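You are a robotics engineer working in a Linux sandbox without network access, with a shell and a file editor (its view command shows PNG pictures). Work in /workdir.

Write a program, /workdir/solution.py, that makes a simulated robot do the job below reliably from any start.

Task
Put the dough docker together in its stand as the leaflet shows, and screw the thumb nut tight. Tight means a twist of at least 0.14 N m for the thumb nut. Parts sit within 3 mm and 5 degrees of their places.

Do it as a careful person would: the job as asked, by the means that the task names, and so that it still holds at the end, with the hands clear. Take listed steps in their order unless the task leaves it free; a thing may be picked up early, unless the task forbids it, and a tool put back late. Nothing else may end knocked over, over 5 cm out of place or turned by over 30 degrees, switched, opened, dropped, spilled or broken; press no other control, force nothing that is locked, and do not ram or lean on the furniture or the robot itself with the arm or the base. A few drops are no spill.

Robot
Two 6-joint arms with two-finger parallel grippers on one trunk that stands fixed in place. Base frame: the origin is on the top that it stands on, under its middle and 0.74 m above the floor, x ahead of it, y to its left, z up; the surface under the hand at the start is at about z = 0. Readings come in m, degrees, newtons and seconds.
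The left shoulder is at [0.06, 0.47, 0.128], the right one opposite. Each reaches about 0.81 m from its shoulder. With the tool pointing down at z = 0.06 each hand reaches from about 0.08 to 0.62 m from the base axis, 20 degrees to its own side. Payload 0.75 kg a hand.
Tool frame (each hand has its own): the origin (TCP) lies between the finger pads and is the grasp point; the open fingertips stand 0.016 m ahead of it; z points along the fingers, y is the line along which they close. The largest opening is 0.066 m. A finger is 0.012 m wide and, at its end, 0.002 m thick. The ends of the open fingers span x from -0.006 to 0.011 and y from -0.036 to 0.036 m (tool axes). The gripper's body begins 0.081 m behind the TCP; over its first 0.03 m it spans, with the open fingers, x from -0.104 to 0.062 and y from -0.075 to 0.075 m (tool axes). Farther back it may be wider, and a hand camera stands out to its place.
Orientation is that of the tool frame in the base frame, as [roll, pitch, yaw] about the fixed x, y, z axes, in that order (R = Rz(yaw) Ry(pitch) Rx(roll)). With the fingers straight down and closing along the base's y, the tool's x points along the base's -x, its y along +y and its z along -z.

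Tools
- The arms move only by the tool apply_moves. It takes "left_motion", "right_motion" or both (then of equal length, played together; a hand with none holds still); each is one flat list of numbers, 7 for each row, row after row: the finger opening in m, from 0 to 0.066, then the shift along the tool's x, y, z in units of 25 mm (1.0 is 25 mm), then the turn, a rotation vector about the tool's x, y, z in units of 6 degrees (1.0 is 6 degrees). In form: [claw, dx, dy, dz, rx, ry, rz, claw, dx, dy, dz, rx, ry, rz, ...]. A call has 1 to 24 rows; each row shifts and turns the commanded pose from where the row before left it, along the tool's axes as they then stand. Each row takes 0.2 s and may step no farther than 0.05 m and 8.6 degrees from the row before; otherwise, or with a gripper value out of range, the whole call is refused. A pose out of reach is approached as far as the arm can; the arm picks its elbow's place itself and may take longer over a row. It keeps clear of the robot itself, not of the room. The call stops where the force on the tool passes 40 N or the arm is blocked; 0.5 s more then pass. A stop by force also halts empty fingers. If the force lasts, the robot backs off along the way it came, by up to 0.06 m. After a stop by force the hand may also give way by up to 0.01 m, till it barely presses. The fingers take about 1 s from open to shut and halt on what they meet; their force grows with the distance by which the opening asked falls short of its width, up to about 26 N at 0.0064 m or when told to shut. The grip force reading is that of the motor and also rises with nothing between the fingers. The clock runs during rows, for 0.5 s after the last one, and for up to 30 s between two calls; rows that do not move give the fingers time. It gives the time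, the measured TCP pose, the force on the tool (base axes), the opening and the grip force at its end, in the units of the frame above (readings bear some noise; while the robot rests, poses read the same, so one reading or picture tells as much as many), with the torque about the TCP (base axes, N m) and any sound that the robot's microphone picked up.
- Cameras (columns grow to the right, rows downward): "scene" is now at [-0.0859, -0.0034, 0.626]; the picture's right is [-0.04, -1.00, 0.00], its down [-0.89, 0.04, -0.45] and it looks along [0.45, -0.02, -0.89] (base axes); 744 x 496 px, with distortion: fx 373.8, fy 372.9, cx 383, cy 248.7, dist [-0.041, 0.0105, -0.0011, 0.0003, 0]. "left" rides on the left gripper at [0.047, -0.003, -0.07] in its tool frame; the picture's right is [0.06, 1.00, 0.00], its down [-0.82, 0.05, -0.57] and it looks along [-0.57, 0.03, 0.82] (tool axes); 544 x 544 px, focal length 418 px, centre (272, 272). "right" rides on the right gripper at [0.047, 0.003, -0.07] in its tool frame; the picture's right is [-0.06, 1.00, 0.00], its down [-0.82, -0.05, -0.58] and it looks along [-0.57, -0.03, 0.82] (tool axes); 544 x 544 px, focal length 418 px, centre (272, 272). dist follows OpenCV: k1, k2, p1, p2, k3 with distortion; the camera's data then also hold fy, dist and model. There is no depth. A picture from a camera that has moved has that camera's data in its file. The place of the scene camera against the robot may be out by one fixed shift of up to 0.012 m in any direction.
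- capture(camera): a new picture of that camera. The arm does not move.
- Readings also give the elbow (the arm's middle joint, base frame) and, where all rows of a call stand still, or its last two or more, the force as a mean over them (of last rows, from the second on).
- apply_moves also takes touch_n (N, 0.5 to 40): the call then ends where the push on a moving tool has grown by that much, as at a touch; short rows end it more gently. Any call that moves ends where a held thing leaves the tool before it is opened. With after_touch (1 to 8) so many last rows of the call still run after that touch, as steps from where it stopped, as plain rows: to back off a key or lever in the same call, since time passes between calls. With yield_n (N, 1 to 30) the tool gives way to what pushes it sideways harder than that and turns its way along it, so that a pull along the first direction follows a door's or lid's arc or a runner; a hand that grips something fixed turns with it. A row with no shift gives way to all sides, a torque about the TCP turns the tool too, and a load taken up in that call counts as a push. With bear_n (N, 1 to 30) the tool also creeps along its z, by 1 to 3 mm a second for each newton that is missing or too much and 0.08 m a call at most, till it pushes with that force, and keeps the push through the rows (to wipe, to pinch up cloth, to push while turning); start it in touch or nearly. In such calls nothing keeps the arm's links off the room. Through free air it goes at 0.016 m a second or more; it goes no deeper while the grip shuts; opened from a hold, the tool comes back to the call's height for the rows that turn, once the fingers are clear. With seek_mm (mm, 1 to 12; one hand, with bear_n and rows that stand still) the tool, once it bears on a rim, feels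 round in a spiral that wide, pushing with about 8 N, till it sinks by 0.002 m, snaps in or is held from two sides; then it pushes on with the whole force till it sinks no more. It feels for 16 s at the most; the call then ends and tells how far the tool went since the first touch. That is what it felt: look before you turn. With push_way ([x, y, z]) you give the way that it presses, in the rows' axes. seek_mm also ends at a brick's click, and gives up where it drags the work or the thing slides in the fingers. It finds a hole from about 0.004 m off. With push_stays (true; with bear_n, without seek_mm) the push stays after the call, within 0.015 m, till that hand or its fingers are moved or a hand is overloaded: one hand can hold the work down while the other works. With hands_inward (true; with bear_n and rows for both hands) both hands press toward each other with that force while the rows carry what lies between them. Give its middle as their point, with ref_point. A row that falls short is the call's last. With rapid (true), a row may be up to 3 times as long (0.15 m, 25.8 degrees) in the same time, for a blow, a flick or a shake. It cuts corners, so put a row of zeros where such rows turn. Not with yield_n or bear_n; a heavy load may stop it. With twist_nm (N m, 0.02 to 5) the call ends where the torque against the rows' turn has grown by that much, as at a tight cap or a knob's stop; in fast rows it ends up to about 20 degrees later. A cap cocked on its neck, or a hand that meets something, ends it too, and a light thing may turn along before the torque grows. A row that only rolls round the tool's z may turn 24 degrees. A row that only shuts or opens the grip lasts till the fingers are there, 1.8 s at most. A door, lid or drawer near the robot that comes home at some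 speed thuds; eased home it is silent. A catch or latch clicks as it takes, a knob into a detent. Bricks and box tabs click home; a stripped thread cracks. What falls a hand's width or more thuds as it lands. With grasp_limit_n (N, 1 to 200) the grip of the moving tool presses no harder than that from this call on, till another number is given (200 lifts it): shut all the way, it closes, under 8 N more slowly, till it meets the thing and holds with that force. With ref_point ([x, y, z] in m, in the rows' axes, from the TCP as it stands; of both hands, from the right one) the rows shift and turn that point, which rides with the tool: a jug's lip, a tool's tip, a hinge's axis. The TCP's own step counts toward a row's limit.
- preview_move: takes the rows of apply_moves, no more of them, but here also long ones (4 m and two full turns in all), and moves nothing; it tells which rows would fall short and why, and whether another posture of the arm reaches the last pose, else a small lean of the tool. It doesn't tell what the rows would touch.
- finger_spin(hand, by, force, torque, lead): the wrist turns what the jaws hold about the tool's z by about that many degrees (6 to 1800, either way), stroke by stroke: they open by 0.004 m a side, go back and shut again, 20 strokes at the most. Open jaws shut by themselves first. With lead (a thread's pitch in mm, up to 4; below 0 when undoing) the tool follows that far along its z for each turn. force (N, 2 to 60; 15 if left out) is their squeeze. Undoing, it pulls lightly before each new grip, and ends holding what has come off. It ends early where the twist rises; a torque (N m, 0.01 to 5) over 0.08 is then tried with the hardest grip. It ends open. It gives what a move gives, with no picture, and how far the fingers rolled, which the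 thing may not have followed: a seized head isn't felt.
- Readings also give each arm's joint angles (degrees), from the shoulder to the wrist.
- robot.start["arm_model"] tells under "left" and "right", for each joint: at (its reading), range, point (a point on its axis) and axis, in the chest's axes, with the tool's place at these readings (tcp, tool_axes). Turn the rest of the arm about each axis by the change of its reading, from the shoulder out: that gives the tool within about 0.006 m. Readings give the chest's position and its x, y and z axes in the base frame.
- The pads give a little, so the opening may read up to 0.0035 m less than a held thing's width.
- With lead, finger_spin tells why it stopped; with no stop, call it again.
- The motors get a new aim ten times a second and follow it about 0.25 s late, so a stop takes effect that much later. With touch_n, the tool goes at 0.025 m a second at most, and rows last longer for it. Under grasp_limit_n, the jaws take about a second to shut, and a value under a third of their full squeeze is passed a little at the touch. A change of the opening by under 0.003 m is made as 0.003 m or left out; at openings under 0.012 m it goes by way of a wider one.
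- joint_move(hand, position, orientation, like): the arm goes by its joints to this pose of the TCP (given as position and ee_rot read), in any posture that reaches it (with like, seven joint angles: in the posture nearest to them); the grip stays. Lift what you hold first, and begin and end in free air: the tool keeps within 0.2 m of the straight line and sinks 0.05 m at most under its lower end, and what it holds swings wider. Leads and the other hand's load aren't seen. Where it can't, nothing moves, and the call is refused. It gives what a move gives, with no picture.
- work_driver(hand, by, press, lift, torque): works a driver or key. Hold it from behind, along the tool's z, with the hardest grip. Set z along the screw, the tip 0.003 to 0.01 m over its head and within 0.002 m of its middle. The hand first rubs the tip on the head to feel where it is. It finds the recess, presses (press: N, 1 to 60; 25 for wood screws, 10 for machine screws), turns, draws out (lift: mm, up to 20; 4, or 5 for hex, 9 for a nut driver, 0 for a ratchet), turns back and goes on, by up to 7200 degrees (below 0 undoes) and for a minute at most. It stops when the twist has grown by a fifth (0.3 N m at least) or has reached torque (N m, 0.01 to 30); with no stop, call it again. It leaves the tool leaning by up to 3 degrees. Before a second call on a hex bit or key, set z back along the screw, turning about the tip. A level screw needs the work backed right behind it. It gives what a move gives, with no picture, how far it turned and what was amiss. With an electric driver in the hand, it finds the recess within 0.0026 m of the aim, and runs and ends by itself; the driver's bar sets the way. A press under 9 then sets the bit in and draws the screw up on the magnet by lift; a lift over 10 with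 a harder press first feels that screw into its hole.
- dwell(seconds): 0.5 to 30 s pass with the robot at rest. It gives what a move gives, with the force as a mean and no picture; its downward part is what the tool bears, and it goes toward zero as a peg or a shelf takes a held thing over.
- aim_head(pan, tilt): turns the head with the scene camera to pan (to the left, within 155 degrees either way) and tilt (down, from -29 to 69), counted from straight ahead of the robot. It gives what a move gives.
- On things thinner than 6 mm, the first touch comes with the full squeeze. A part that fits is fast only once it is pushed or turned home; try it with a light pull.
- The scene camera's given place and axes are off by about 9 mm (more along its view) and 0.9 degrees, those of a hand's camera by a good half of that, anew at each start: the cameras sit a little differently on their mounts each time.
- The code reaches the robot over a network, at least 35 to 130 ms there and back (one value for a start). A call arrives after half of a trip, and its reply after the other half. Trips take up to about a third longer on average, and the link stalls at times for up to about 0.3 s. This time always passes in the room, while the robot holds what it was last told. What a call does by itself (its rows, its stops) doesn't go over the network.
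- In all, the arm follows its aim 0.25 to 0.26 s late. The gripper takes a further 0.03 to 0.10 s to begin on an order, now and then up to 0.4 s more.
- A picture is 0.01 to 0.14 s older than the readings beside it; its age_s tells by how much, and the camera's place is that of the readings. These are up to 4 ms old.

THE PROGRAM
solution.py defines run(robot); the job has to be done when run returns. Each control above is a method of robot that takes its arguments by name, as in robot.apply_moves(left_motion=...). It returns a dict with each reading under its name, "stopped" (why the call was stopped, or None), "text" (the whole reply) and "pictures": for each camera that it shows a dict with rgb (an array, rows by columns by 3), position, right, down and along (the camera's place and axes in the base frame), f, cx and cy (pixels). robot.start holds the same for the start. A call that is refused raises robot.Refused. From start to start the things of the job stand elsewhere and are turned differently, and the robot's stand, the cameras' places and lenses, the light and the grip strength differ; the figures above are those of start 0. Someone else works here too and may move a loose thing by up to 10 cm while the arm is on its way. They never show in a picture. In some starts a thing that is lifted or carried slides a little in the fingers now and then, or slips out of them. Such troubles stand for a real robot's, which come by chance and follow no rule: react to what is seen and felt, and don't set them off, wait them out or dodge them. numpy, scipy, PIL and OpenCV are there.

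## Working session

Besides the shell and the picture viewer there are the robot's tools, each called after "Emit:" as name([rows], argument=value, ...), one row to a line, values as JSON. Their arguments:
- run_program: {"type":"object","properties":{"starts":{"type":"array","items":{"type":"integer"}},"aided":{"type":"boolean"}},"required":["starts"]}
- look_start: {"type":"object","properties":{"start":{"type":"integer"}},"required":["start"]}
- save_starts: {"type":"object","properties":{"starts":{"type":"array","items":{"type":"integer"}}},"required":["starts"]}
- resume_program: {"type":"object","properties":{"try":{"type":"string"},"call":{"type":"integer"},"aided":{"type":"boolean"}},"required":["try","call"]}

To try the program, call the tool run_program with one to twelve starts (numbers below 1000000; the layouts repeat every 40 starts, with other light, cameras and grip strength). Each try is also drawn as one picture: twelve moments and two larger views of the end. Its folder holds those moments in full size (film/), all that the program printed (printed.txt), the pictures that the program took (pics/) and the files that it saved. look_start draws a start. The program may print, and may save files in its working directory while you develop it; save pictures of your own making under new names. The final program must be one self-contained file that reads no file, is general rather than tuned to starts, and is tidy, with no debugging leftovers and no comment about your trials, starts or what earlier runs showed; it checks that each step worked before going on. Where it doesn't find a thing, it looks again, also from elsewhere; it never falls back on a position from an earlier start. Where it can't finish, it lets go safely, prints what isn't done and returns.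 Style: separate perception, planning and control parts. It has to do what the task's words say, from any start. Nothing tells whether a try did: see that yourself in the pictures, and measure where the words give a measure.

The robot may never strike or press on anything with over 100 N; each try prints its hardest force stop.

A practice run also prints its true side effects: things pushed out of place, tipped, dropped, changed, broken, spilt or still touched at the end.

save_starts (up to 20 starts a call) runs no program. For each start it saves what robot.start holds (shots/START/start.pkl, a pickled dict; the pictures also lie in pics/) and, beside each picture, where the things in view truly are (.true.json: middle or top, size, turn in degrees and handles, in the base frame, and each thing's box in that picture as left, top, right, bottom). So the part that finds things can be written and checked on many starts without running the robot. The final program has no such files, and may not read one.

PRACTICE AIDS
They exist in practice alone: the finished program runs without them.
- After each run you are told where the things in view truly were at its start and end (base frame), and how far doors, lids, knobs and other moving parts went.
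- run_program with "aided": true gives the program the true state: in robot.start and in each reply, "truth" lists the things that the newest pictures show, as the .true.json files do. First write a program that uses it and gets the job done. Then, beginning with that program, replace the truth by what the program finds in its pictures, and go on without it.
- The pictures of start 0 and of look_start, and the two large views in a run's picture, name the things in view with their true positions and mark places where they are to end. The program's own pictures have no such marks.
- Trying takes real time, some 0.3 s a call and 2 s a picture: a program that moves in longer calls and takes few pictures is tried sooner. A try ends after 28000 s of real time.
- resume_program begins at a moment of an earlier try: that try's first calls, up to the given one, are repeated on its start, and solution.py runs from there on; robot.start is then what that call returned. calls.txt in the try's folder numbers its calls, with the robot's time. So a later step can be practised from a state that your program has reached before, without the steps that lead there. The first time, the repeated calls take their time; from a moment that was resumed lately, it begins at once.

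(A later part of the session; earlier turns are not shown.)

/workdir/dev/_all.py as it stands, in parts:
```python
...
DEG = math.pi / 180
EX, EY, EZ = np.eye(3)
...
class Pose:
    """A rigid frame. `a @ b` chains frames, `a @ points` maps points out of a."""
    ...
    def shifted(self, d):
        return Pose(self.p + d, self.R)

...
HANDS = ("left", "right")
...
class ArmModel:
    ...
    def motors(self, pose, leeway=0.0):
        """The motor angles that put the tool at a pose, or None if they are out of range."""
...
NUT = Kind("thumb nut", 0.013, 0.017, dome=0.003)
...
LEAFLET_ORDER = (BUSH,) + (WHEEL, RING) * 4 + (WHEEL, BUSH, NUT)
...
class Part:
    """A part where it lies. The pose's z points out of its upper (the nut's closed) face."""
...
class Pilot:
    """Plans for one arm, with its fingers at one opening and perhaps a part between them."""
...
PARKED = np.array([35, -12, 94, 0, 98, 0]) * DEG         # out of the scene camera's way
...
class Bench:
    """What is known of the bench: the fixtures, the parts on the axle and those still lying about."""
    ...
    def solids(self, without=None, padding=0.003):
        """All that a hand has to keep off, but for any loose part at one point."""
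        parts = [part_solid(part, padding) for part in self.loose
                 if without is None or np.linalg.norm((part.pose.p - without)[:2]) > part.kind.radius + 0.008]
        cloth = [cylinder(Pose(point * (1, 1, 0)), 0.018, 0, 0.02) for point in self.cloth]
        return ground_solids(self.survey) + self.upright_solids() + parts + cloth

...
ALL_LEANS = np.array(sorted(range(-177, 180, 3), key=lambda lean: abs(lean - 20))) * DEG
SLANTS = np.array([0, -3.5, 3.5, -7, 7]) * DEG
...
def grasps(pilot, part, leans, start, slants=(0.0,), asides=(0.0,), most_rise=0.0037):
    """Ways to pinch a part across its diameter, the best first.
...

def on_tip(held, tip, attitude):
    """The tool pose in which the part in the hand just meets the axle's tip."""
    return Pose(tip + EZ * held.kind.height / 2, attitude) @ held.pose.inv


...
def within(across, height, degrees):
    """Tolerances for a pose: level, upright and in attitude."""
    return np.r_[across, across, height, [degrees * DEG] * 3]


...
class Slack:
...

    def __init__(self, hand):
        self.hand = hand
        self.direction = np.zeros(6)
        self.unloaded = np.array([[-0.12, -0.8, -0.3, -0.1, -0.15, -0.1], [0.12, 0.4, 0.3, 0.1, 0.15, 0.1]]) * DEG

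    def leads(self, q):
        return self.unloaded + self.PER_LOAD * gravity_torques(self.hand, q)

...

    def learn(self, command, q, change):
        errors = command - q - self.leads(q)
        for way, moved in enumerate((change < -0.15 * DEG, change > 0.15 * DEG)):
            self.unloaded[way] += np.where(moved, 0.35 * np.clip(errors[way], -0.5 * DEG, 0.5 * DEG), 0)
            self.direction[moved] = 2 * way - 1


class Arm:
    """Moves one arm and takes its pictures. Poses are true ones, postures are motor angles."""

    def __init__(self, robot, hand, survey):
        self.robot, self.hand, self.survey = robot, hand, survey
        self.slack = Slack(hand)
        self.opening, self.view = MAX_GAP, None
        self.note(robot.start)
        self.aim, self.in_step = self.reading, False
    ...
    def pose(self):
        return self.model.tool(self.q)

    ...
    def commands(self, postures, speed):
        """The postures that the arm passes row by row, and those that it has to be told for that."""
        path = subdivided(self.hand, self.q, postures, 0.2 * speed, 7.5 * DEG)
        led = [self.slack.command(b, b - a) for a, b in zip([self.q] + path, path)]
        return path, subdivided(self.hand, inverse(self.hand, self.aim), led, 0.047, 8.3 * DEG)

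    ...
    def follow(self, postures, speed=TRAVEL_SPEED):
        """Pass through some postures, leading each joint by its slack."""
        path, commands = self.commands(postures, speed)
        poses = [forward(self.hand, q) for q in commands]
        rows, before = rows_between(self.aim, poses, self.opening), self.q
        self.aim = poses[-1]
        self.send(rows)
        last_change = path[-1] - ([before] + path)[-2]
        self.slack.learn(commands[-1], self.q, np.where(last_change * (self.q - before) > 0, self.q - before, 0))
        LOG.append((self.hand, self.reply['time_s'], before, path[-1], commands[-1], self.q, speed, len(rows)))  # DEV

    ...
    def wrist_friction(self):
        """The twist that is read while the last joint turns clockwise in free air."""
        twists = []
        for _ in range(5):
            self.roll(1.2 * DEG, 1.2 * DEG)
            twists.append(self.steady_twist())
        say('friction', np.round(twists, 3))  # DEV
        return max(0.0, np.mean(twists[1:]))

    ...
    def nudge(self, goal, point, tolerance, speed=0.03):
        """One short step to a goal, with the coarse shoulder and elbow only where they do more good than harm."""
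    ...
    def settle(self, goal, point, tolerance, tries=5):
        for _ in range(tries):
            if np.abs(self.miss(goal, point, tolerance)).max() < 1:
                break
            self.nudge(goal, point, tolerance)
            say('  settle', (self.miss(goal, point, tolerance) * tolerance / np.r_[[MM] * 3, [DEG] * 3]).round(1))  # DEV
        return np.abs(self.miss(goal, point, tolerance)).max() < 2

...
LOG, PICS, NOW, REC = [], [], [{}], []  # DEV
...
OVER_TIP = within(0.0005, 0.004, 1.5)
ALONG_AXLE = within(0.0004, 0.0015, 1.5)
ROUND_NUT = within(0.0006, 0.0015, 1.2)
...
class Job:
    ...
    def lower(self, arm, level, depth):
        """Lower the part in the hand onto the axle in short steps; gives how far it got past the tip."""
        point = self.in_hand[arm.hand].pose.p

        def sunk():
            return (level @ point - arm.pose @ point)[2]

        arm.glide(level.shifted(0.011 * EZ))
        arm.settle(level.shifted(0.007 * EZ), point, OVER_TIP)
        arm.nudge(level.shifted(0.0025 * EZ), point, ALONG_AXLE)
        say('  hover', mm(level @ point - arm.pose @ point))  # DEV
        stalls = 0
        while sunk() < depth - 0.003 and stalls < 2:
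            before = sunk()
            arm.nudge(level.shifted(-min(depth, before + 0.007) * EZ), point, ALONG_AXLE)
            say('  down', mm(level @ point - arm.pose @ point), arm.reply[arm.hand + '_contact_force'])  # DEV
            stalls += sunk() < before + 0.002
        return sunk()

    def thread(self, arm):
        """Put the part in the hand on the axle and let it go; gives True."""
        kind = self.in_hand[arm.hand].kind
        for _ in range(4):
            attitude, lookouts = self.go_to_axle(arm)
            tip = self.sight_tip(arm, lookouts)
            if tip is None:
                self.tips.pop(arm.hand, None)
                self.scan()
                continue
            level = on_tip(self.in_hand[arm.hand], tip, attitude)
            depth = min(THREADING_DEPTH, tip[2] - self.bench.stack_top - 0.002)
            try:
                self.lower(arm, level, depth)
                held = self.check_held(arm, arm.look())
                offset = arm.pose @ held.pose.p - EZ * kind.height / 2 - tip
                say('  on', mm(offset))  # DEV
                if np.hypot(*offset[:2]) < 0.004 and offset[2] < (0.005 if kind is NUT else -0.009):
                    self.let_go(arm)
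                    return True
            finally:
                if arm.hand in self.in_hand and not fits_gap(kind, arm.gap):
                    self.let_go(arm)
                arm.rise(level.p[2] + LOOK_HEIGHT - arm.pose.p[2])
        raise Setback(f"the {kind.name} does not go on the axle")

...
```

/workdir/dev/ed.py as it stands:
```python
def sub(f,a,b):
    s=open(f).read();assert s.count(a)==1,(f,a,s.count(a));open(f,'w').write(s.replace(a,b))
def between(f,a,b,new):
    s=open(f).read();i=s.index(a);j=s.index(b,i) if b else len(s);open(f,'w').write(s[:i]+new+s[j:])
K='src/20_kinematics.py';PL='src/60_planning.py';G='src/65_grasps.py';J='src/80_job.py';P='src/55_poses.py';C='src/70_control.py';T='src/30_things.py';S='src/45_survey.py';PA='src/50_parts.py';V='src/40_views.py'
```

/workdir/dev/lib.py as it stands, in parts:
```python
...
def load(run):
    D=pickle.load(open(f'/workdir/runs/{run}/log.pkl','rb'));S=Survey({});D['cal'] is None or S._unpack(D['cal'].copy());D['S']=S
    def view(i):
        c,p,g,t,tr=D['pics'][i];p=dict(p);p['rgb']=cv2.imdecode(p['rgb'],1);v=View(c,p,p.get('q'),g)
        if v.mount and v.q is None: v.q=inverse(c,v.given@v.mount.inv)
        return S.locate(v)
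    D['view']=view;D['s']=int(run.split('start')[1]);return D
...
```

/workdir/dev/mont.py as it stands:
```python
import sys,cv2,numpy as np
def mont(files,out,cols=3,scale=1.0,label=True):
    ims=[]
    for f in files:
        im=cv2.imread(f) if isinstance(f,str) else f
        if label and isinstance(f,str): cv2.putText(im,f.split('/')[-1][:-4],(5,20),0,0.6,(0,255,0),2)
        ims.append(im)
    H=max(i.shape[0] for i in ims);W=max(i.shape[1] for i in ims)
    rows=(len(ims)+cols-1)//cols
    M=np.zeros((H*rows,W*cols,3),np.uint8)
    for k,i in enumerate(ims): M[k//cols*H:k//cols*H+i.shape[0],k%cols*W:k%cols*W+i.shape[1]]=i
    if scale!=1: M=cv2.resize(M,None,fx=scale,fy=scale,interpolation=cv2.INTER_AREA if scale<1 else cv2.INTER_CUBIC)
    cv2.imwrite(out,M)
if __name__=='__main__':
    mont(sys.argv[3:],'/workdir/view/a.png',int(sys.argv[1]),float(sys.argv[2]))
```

```bash
cd /workdir/dev; cat > x1.py <<'EOF'
from ed import *
between(C,'''    def learn(self''','''class Arm:''','''    def learn(self, command, q, wanted, change):
        """Learn from the joints that went the way they were to go, and from the light ones that stayed put."""
        errors = np.clip(command - q - self.leads(q), -0.5 * DEG, 0.5 * DEG)
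        for way, sign in enumerate((-1, 1)):
            moved = (sign * wanted > 0) & (sign * change > 0.15 * DEG)
            stuck = (sign * wanted > 0.08 * DEG) & ~moved & (sign * errors[way] > 0) & self.LIGHT
            self.unloaded[way] += (0.35 * moved + 0.6 * stuck) * errors[way]
            self.direction[moved] = sign


''')
sub(C,'''
    def __init__(self, hand):
        self.hand = hand
        self.direction''','''    LIGHT = np.array([True, False, False, True, True, True])

    def __init__(self, hand):
        self.hand = hand
        self.direction''')
between(C,'''        last_change = path[-1]''','''        LOG.append''','''        self.slack.learn(commands[-1], self.q, path[-1] - ([before] + path)[-2], self.q - before)
''')
sub(J,'''        arm.nudge(level.shifted(0.0025 * EZ), point, ALONG_AXLE)
''','''        arm.nudge(level.shifted(0.003 * EZ), point, ALONG_AXLE)
        arm.settle(level.shifted(0.003 * EZ), point, JUST_OVER_TIP, 4)
''')
sub(J,'''ALONG_AXLE = ''','''JUST_OVER_TIP = within(0.0006, 0.002, 2)
ALONG_AXLE = ''')
sub(J,'''                if np.hypot(*offset[:2]) < 0.004 and offset[2] < (0.005 if kind is NUT else -0.009):
''','''                if has_gone_on(kind, offset):
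''')
sub(G,'''def on_tip(held''','''def has_gone_on(kind, offset):
    """Whether a part whose underside is at this offset from the axle's tip can be let go."""
    aside, height = np.hypot(*offset[:2]), offset[2]
    if kind is NUT:                                  # its thread stops it just past the tip
        return aside < 0.0025 and height < -0.0015 or aside < 0.0011 and height < 0.005
    return aside < 0.004 and height < -0.009


def on_tip(held''')
sub(J,"        for _ in range(4):\n            attitude, lookouts","        for _ in range(5):\n            attitude, lookouts")
EOF
PYTHONPATH=. python3 x1.py; cat > t66.py <<'EOF'
from lib import *
D=load('028_start412');S=D['S']
B=Bench(S);B.mounted=list(LEAFLET_ORDER[:-1])
for pos,z in (((0.148,-0.010),0.0085),((0.13,0.0),0.0085),((0.16,0.03),0.0085),((0.16,-0.06),0.0085),((0.27,0.0),0.0085),((0.217,0.07),0.0085)):
  part=Part(NUT,Pose((*pos,z)))
  for h in HANDS:
    m=S.arms[h];pil=Pilot(m,B.solids(part.pose.p,-0.002),0.036);res=[]
    for name,sl in (('plain',(0.0,)),('slants',SLANTS),('wide',np.array([-12,-10,10,12])*DEG)):
        t=time.time();V=list(itertools.islice(grasps(pil,part,ALL_LEANS,PARKED,sl,most_rise=0.0055),1))
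        res.append('%s:%s'%(name,(m.motors(V[0].tool)/DEG).round() if V else '-'))
    print(pos,h,*res)
EOF
python3 t66.py
```

```text
(0.148, -0.01) left plain:- slants:- wide:-
(0.148, -0.01) right plain:- slants:- wide:-
(0.13, 0.0) left plain:[  72.   19.  126.  120.   26. -139.] slants:- wide:-
(0.13, 0.0) right plain:- slants:- wide:-
(0.16, 0.03) left plain:- slants:- wide:-
(0.16, 0.03) right plain:- slants:- wide:-
(0.16, -0.06) left plain:- slants:- wide:-
(0.16, -0.06) right plain:- slants:- wide:-
(0.27, 0.0) left plain:[  58.   48.   57.   21.   90. -124.] slants:- wide:-
(0.27, 0.0) right plain:[  58.   48.   57.   22.   89. -124.] slants:- wide:-
(0.217, 0.07) left plain:[ 64.  14. 117.  19.  31. 141.] slants:[ 58.  21. 106.  28.  52.  88.] wide:-
(0.217, 0.07) right plain:- slants:- wide:-
```

```bash
cd /workdir/dev; ls; wc -l src/*
```

```text
_all.py
base.py
build.py
ed.py
ev.py
exp
fing.pkl
fing.py
gt.py
kin.py
layouts.py
lib.py
mont.py
nutset.pkl
nutset.py
p1.py
prevdata.pkl
scan.py
scene_cal.pkl
src
t1.py
t10.py
t11.py
t12.py
t13.py
t14.py
t15.py
t16.py
t17.py
t18.py
t19.py
t2.py
t20.py
t21.py
t22.py
t23.py
t24.py
t25.py
t26.py
t27.py
t28.py
t29.py
t3.py
t30.py
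t31.py
t32.py
t33.py
t34.pkl
t34.py
t35.py
t36.py
t37.py
t38.py
t39.py
t4.py
t40.py
t41.py
t42.py
t43.py
t44.py
t45.pkl
t45.py
t46.py
t47.py
t48.py
t49.py
t5.py
t50.py
t51.py
t6.py
t60.py
t61.py
t62.py
t63.py
t64.py
t65.py
t66.py
t7.py
t8.py
t9.py
t_cal.py
u.py
x1.py
    98 src/10_geometry.py
   107 src/20_kinematics.py
    51 src/30_things.py
    98 src/40_views.py
   200 src/45_survey.py
    85 src/50_parts.py
   283 src/55_poses.py
   231 src/60_planning.py
   275 src/65_grasps.py
   230 src/70_control.py
   563 src/80_job.py
  2221 total
```

```bash
cd /workdir/dev; cat src/65_grasps*
```

```text
# =============================================================================
# Planning: what is on the bench, and how to take, lay down, thread and screw
# =============================================================================

LEAST_SPOT = {WHEEL: 0.12, RING: 0.15, BUSH: 0.09, NUT: 0.03}


class Bench:
    """What is known of the bench: the fixtures, the parts on the axle and those still lying about."""

    def __init__(self, survey):
        self.survey = survey
        self.mounted = []
        self.loose = []
        self.cloth = np.zeros((0, 3))
        self.false_spots, self.troublesome = [], []

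    @property
    def stand(self):
        return self.survey.frame("stand")

    @property
    def stack_top(self):
        return SHOULDER_HEIGHT + sum(kind.height for kind in self.mounted)

    def seat(self, kind):
        """Where the next part comes to lie on the axle."""
        return self.stand @ Pose((*AXLE_TIP[:2], self.stack_top + kind.height / 2))

    def upright_solids(self):
        return standing_solids(self.survey) + axle_solids(self.survey, self.mounted)

    def solids(self, without=None, padding=0.003):
        """All that a hand has to keep off, but for any loose part at one point."""
        parts = [part_solid(part, padding) for part in self.loose
                 if without is None or np.linalg.norm((part.pose.p - without)[:2]) > part.kind.radius + 0.008]
        cloth = [cylinder(Pose(point * (1, 1, 0)), 0.018, 0, 0.02) for point in self.cloth]
        return ground_solids(self.survey) + self.upright_solids() + parts + cloth

    def candidates(self, view, spots):
        """Those spots of a view that can be loose parts, the likeliest first."""
        upright, boards = Obstacles(self.upright_solids()), Obstacles(ground_solids(self.survey)[:2])
        likely = []
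        for spot in spots:
            point = spot.pose.p
            hidden = upright.distances(np.linspace(point, view.pose.p, 120)).min() < 0.003
            known = any(kind is spot.kind and np.linalg.norm(point - other) < 0.015 for kind, other in self.false_spots)
            support = spot.support * (0.4 if boards.distances(point[None])[0] > 0.035 else 1)
            if support > LEAST_SPOT[spot.kind] and point[0] > -0.09 and abs(point[1]) < 0.5 and not hidden and not known:
                likely.append(Part(spot.kind, spot.pose, support))
        return sorted(likely, key=lambda spot: -spot.support)

    def update(self, view):
        """Take in a new picture of the scene camera."""
        self.survey.track(view)
        plan = Plan(view)
        spots = self.candidates(view, plan.parts())
        self.loose = [spot for kind in KINDS for spot in [s for s in spots if s.kind is kind][:self.still_needed(kind)]]
        self.cloth = np.array([point for point in plan.cloth_points() if abs(point[1]) < 0.46]).reshape(-1, 3)

    def still_needed(self, kind):
        return LEAFLET_ORDER.count(kind) - self.mounted.count(kind)

    def easiest(self, kind):
        """The loose part of a kind to go for next, or None."""
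        def burden(spot):
            failures = sum(np.linalg.norm((spot.pose.p - point)[:2]) < 0.02 for point in self.troublesome)
            return failures - min(spot.support, 0.2) * 4 - spot.pose.p[0]

        return min((spot for spot in self.loose if spot.kind is kind), key=burden, default=None)

    def neighbour(self, spot):
        """The loose part that is likeliest to be in the way of a hand reaching for another, or None."""
        def distance(other):
            return np.linalg.norm(other.pose.p - spot.pose.p - 0.05 * EX)

        return min((other for other in self.loose if other is not spot and distance(other) < 0.1), key=distance, default=None)


PINCH = np.array([0.0035, 0.0, 0.0125])              # the point between the pads that meets a part's axis
# Leans of the fingers against a part's axis, the best first, with which it is held firmly and can be threaded.
THREADING_LEANS = {kind: np.array([15, 9, 21, 3] if kind is WHEEL else [24, 30, 18, 36, 41]) * DEG for kind in KINDS}
ALL_LEANS = np.array(sorted(range(-177, 180, 3), key=lambda lean: abs(lean - 20))) * DEG
SLANTS = np.array([0, -3.5, 3.5, -7, 7]) * DEG
STEEPEST_TOOL = -0.38                                # the least downward share of the fingers' direction


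class Visit:
    """A tight tool pose and the pose in free air from which a straight line leads to it."""

    def __init__(self, tool, free):
        self.tool, self.free = tool, free

    def resembles(self, other):
        step = self.tool.inv @ other.tool
        return np.linalg.norm(step.p) < 0.006 and np.linalg.norm(rotvec(step.R)) < 9 * DEG


def open_for(kind):
    return min(MAX_GAP, 2 * kind.radius + 0.016)


def awkwardness(q, start):
    """A cost for postures near a joint's limit or far from the present one."""
    return 0.3 * travel_cost(start, q) + max(0.0, 1 - joint_room(q) / (4 * DEG))


def visits(pilot, options, up, margin, most_rise):
    """Those of some (cost, tool, posture) that have room, once risen a little, and a way out."""
    base_rooms = (pilot.base_room(q) for _, _, q in options)
    likely = [(cost + 300 * max(0.0, 0.005 - room), tool, q) for (cost, tool, q), room in zip(options, base_rooms) if room > -0.004]
    roomy = []
    for cost, tool, q in sorted(likely, key=lambda option: option[0])[:900]:
        rise = max(0.0, margin - pilot.clearance(q)) / up[2]
        if rise < most_rise:
            roomy.append((cost + 40 * rise, tool.shifted(rise * up)))
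    for _, tool in sorted(roomy, key=lambda option: option[0]):
        free = pilot.posture(tool, margin - 0.0003) is not None and pilot.way_out(tool, margin=margin - 0.001)
        if free:
            yield Visit(tool, free)


def grasp_turns(kind, lean, slants):
    """Turns about a part's axis at which it can be pinched, and their slants from the best ones.

    A wheel is taken between two pins on each side, or by single pins where the fingers lean too far for that.
    """
    if kind is not WHEEL:
        turns = np.arange(0, 360, 1.5 if len(slants) > 1 else 10) * DEG
        return turns, np.zeros_like(turns)
    first = PIN_PITCH / 2 if takes_between_pins(lean) else 0.0
    return first + np.repeat(np.arange(12) * PIN_PITCH, len(slants)) + np.tile(slants, 12), np.tile(slants, 12)


def takes_between_pins(lean):
    return -10 * DEG < lean < 26 * DEG


def grasps(pilot, part, leans, start, slants=(0.0,), asides=(0.0,), most_rise=0.0037):
    """Ways to pinch a part across its diameter, the best first.

    They may be a little askew, or off to one side, so that a finger sweeps the part to the middle as it shuts.
    """
    options = []
    skews = (0.0,) if part.kind is WHEEL else 3 * np.array(slants)
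    for (rank, lean), skew, aside in itertools.product(enumerate(leans), skews, asides):
        turns, askew = grasp_turns(part.kind, lean, slants)
        about_axis = Rotation.from_rotvec(np.outer(turns, EZ)).as_matrix()
        attitudes = part.pose.R @ about_axis @ rot(EX * skew) @ tool_attitude(0, lean)
        places = part.pose.p - attitudes @ (PINCH + aside * EY)
        likely = (attitudes[:, 2, 2] < STEEPEST_TOOL) & (np.abs(attitudes[:, 2, 1]) < 0.6)
        likely &= pilot.might_reach(places, attitudes, most_rise)
        for tool, slant in zip(map(Pose, places[likely], attitudes[likely]), askew[likely]):
            q = pilot.model.motors(tool)
            if q is not None:
                flaws = 3 * abs(tool.R[2, 1]) + 3 * abs(skew) + 6 * abs(slant) + 2 * max(0.0, -tool.R[2, 0])
                options.append((0.1 * min(rank, 4) + 0.02 * rank + flaws + awkwardness(q, start), tool, q))
    up = part.pose.axis if part.tilt < 60 * DEG else EZ
    return visits(pilot, options, up, 0.0004 if part.kind is WHEEL else 0.001, most_rise)


def clear_spots(bench, model, kind, near):
    """Points on the boards with room for a part and the fingers, the handiest first."""
    spots = []
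    for name in ("blue", "yellow"):
        length, width = (size / 2 - kind.radius - 0.008 for size in SLABS[name][:2])
        grid = itertools.product(np.linspace(-length, length, 13), np.linspace(-width, width, 7), [BOARD_HEIGHT])
        spots += list(bench.survey.frame(name) @ np.array(list(grid)))
    others = Obstacles(bench.solids(without=near)[len(SLABS) + 1:])
    options = []
    for spot, room in zip(spots, others.distances(np.array(spots) + (0, 0, 0.008)) - kind.radius):
        q = inverse(model.hand, Pose(spot, tool_attitude(0, 0)))
        if q is not None and room > 0.006:
            options.append((np.linalg.norm(spot - near) - 6 * min(room, 0.025) + max(0.0, q[0] - 70 * DEG), spot))
    return [spot for _, spot in sorted(options, key=lambda option: option[0])]


def lay_downs(pilot, held, spots, start):
    """Ways to set the part in the hand down on some spots, as nearly flat as can be."""
    level = Pose(R=rot(EZ * math.atan2(held.pose.R[1, 1], held.pose.R[1, 0])))
    for tilt, spot in itertools.product(np.array([0, 15, 30, 45, 70, 90]) * DEG, spots):
        height = held.kind.radius * math.sin(tilt) + held.kind.height / 2 * math.cos(tilt)
        options = []
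        for face in (Pose(),) if held.kind is NUT else (Pose(), TURNED_OVER):
            for turn, tip in itertools.product(np.arange(24) * 15 * DEG, {-tilt, tilt}):
                lying = Pose(spot + EZ * (height + 0.001), rot(EZ * turn) @ rot(EX * tip))
                tool = lying @ (held.pose @ level @ face).inv
                q = pilot.model.motors(tool) if tool.axis[2] < STEEPEST_TOOL else None
                if q is not None:
                    options.append((awkwardness(q, start), tool, q))
        yield from itertools.islice(visits(pilot, options, EZ, 0.0015, 0.004), 3)


LOOK_HEIGHT = 0.02                                   # of a part over the axle's tip while the tip is sought
THREADING_DEPTH = 0.02


def has_gone_on(kind, offset):
    """Whether a part whose underside is at this offset from the axle's tip can be let go."""
    aside, height = np.hypot(*offset[:2]), offset[2]
    if kind is NUT:                                  # its thread stops it just past the tip
        return aside < 0.0025 and height < -0.0015 or aside < 0.0011 and height < 0.005
    return aside < 0.004 and height < -0.009


def on_tip(held, tip, attitude):
    """The tool pose in which the part in the hand just meets the axle's tip."""
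    return Pose(tip + EZ * held.kind.height / 2, attitude) @ held.pose.inv


def tip_lookouts(pilot, view, held, tip, level):
    """Tool poses near one at the tip, the best first, from which the camera of a view sees it past the part in the hand."""
    body, options, chosen = Obstacles([part_solid(held)]), [], []
    for shift in itertools.product(np.arange(-9, 10) * 0.005, np.arange(-9, 10) * 0.005, [LOOK_HEIGHT]):
        seen = level.shifted(shift).inv @ tip
        in_camera = view.mount.inv @ seen
        room = min(body.distances(np.linspace(view.mount.p, seen, 40)).min(), 0.008)
        while room > 0.004 and not view.sees(view.pixels(in_camera), (room + 0.002) * view.f / in_camera[2]):
            room -= 0.001
        if room > 0.004:
            between_fingers = unit(in_camera)[1] > unit(view.mount.inv @ held.pose.p)[1]
            options.append((np.linalg.norm(shift) - 4 * room + 0.02 * between_fingers, level.shifted(shift)))
    for _, lookout in sorted(options, key=lambda option: option[0]):
        if all(np.linalg.norm(lookout.p - other.p) > 0.012 for other in chosen) and pilot.posture(lookout, 0.006) is not None:
            chosen.append(lookout)
    return chosen[:4]


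def threading_attitudes(pilot, held, tip, stand):
    """Upright attitudes in which the part in the hand can go on the axle; a wheel's pins line up with the stand."""
    options = []
    for turn in np.arange(0, 2 * math.pi - 0.01, PIN_PITCH / (1 if held.kind is WHEEL else 2)):
        attitude = stand.R @ rot(EZ * turn)
        level = on_tip(held, tip, attitude)
        poses = level, level.shifted(-THREADING_DEPTH * EZ), level.shifted(LOOK_HEIGHT * EZ)
        postures = [pilot.posture(pose, 0.008) for pose in poses]
        if all(q is not None for q in postures):
            q = postures[0]
            cramped = max(max(0.0, 1 - joint_room(p) / (3 * DEG)) for p in postures)
            stretched = max(0.0, 55 * DEG - q[2])
            options.append((2 * cramped + 2 * stretched + abs(q[3]) + 0.12 * gravity_torques(pilot.model.hand, q)[1]
                            + 0.05 * abs(q[5]), attitude))
    return [attitude for _, attitude in sorted(options, key=lambda option: option[0])]


def threadable_leans(pilot, kind, tip, stand):
    """Those leans of a grasp with which this arm can bring a part of a kind onto the axle."""
    in_hand = (Part(kind, Pose(PINCH, (rot(EZ * PIN_PITCH / 2) @ tool_attitude(0, lean)).T)) for lean in THREADING_LEANS[kind])
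    return [lean for lean, held in zip(THREADING_LEANS[kind], in_hand) if threading_attitudes(pilot, held, tip, stand)]


NUT_GRIP = np.array([0.0, 0.0, 0.013])               # on the last joint's axis, with the fingertips clear of the bush
STROKE_START, STROKE = 150 * DEG, 280 * DEG


def clockwise(hand):
    """The sign of the last joint's motion that screws the nut on."""
    return -1 if hand == "left" else 1


def screwing_pose(pilot, centre):
    """The most nearly upright tool pose at the start of a stroke round the nut, as (lean, pose), or None."""
    for lean, turn in itertools.product(np.arange(0, 9, 0.75) * DEG, range(0, 360, 15)):
        attitude = rot(heading(turn * DEG) * lean) @ tool_attitude(0, 0)
        q = inverse(pilot.model.hand, Pose(centre - attitude @ NUT_GRIP, attitude))
        if q is not None:
            attitude = attitude @ rot(EZ * (-STROKE_START - clockwise(pilot.model.hand) * q[5]))
            tool = Pose(centre - attitude @ NUT_GRIP, attitude)
            sweep = (tool @ Pose(R=rot(EZ * angle)) for angle in np.linspace(0, STROKE, 12))
            q = pilot.model.motors(tool)
            if q is not None and joint_room(q) > 0.2 * DEG and all(pilot.posture(pose, 0.01) is not None for pose in sweep):
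                return lean, tool
    return None
```

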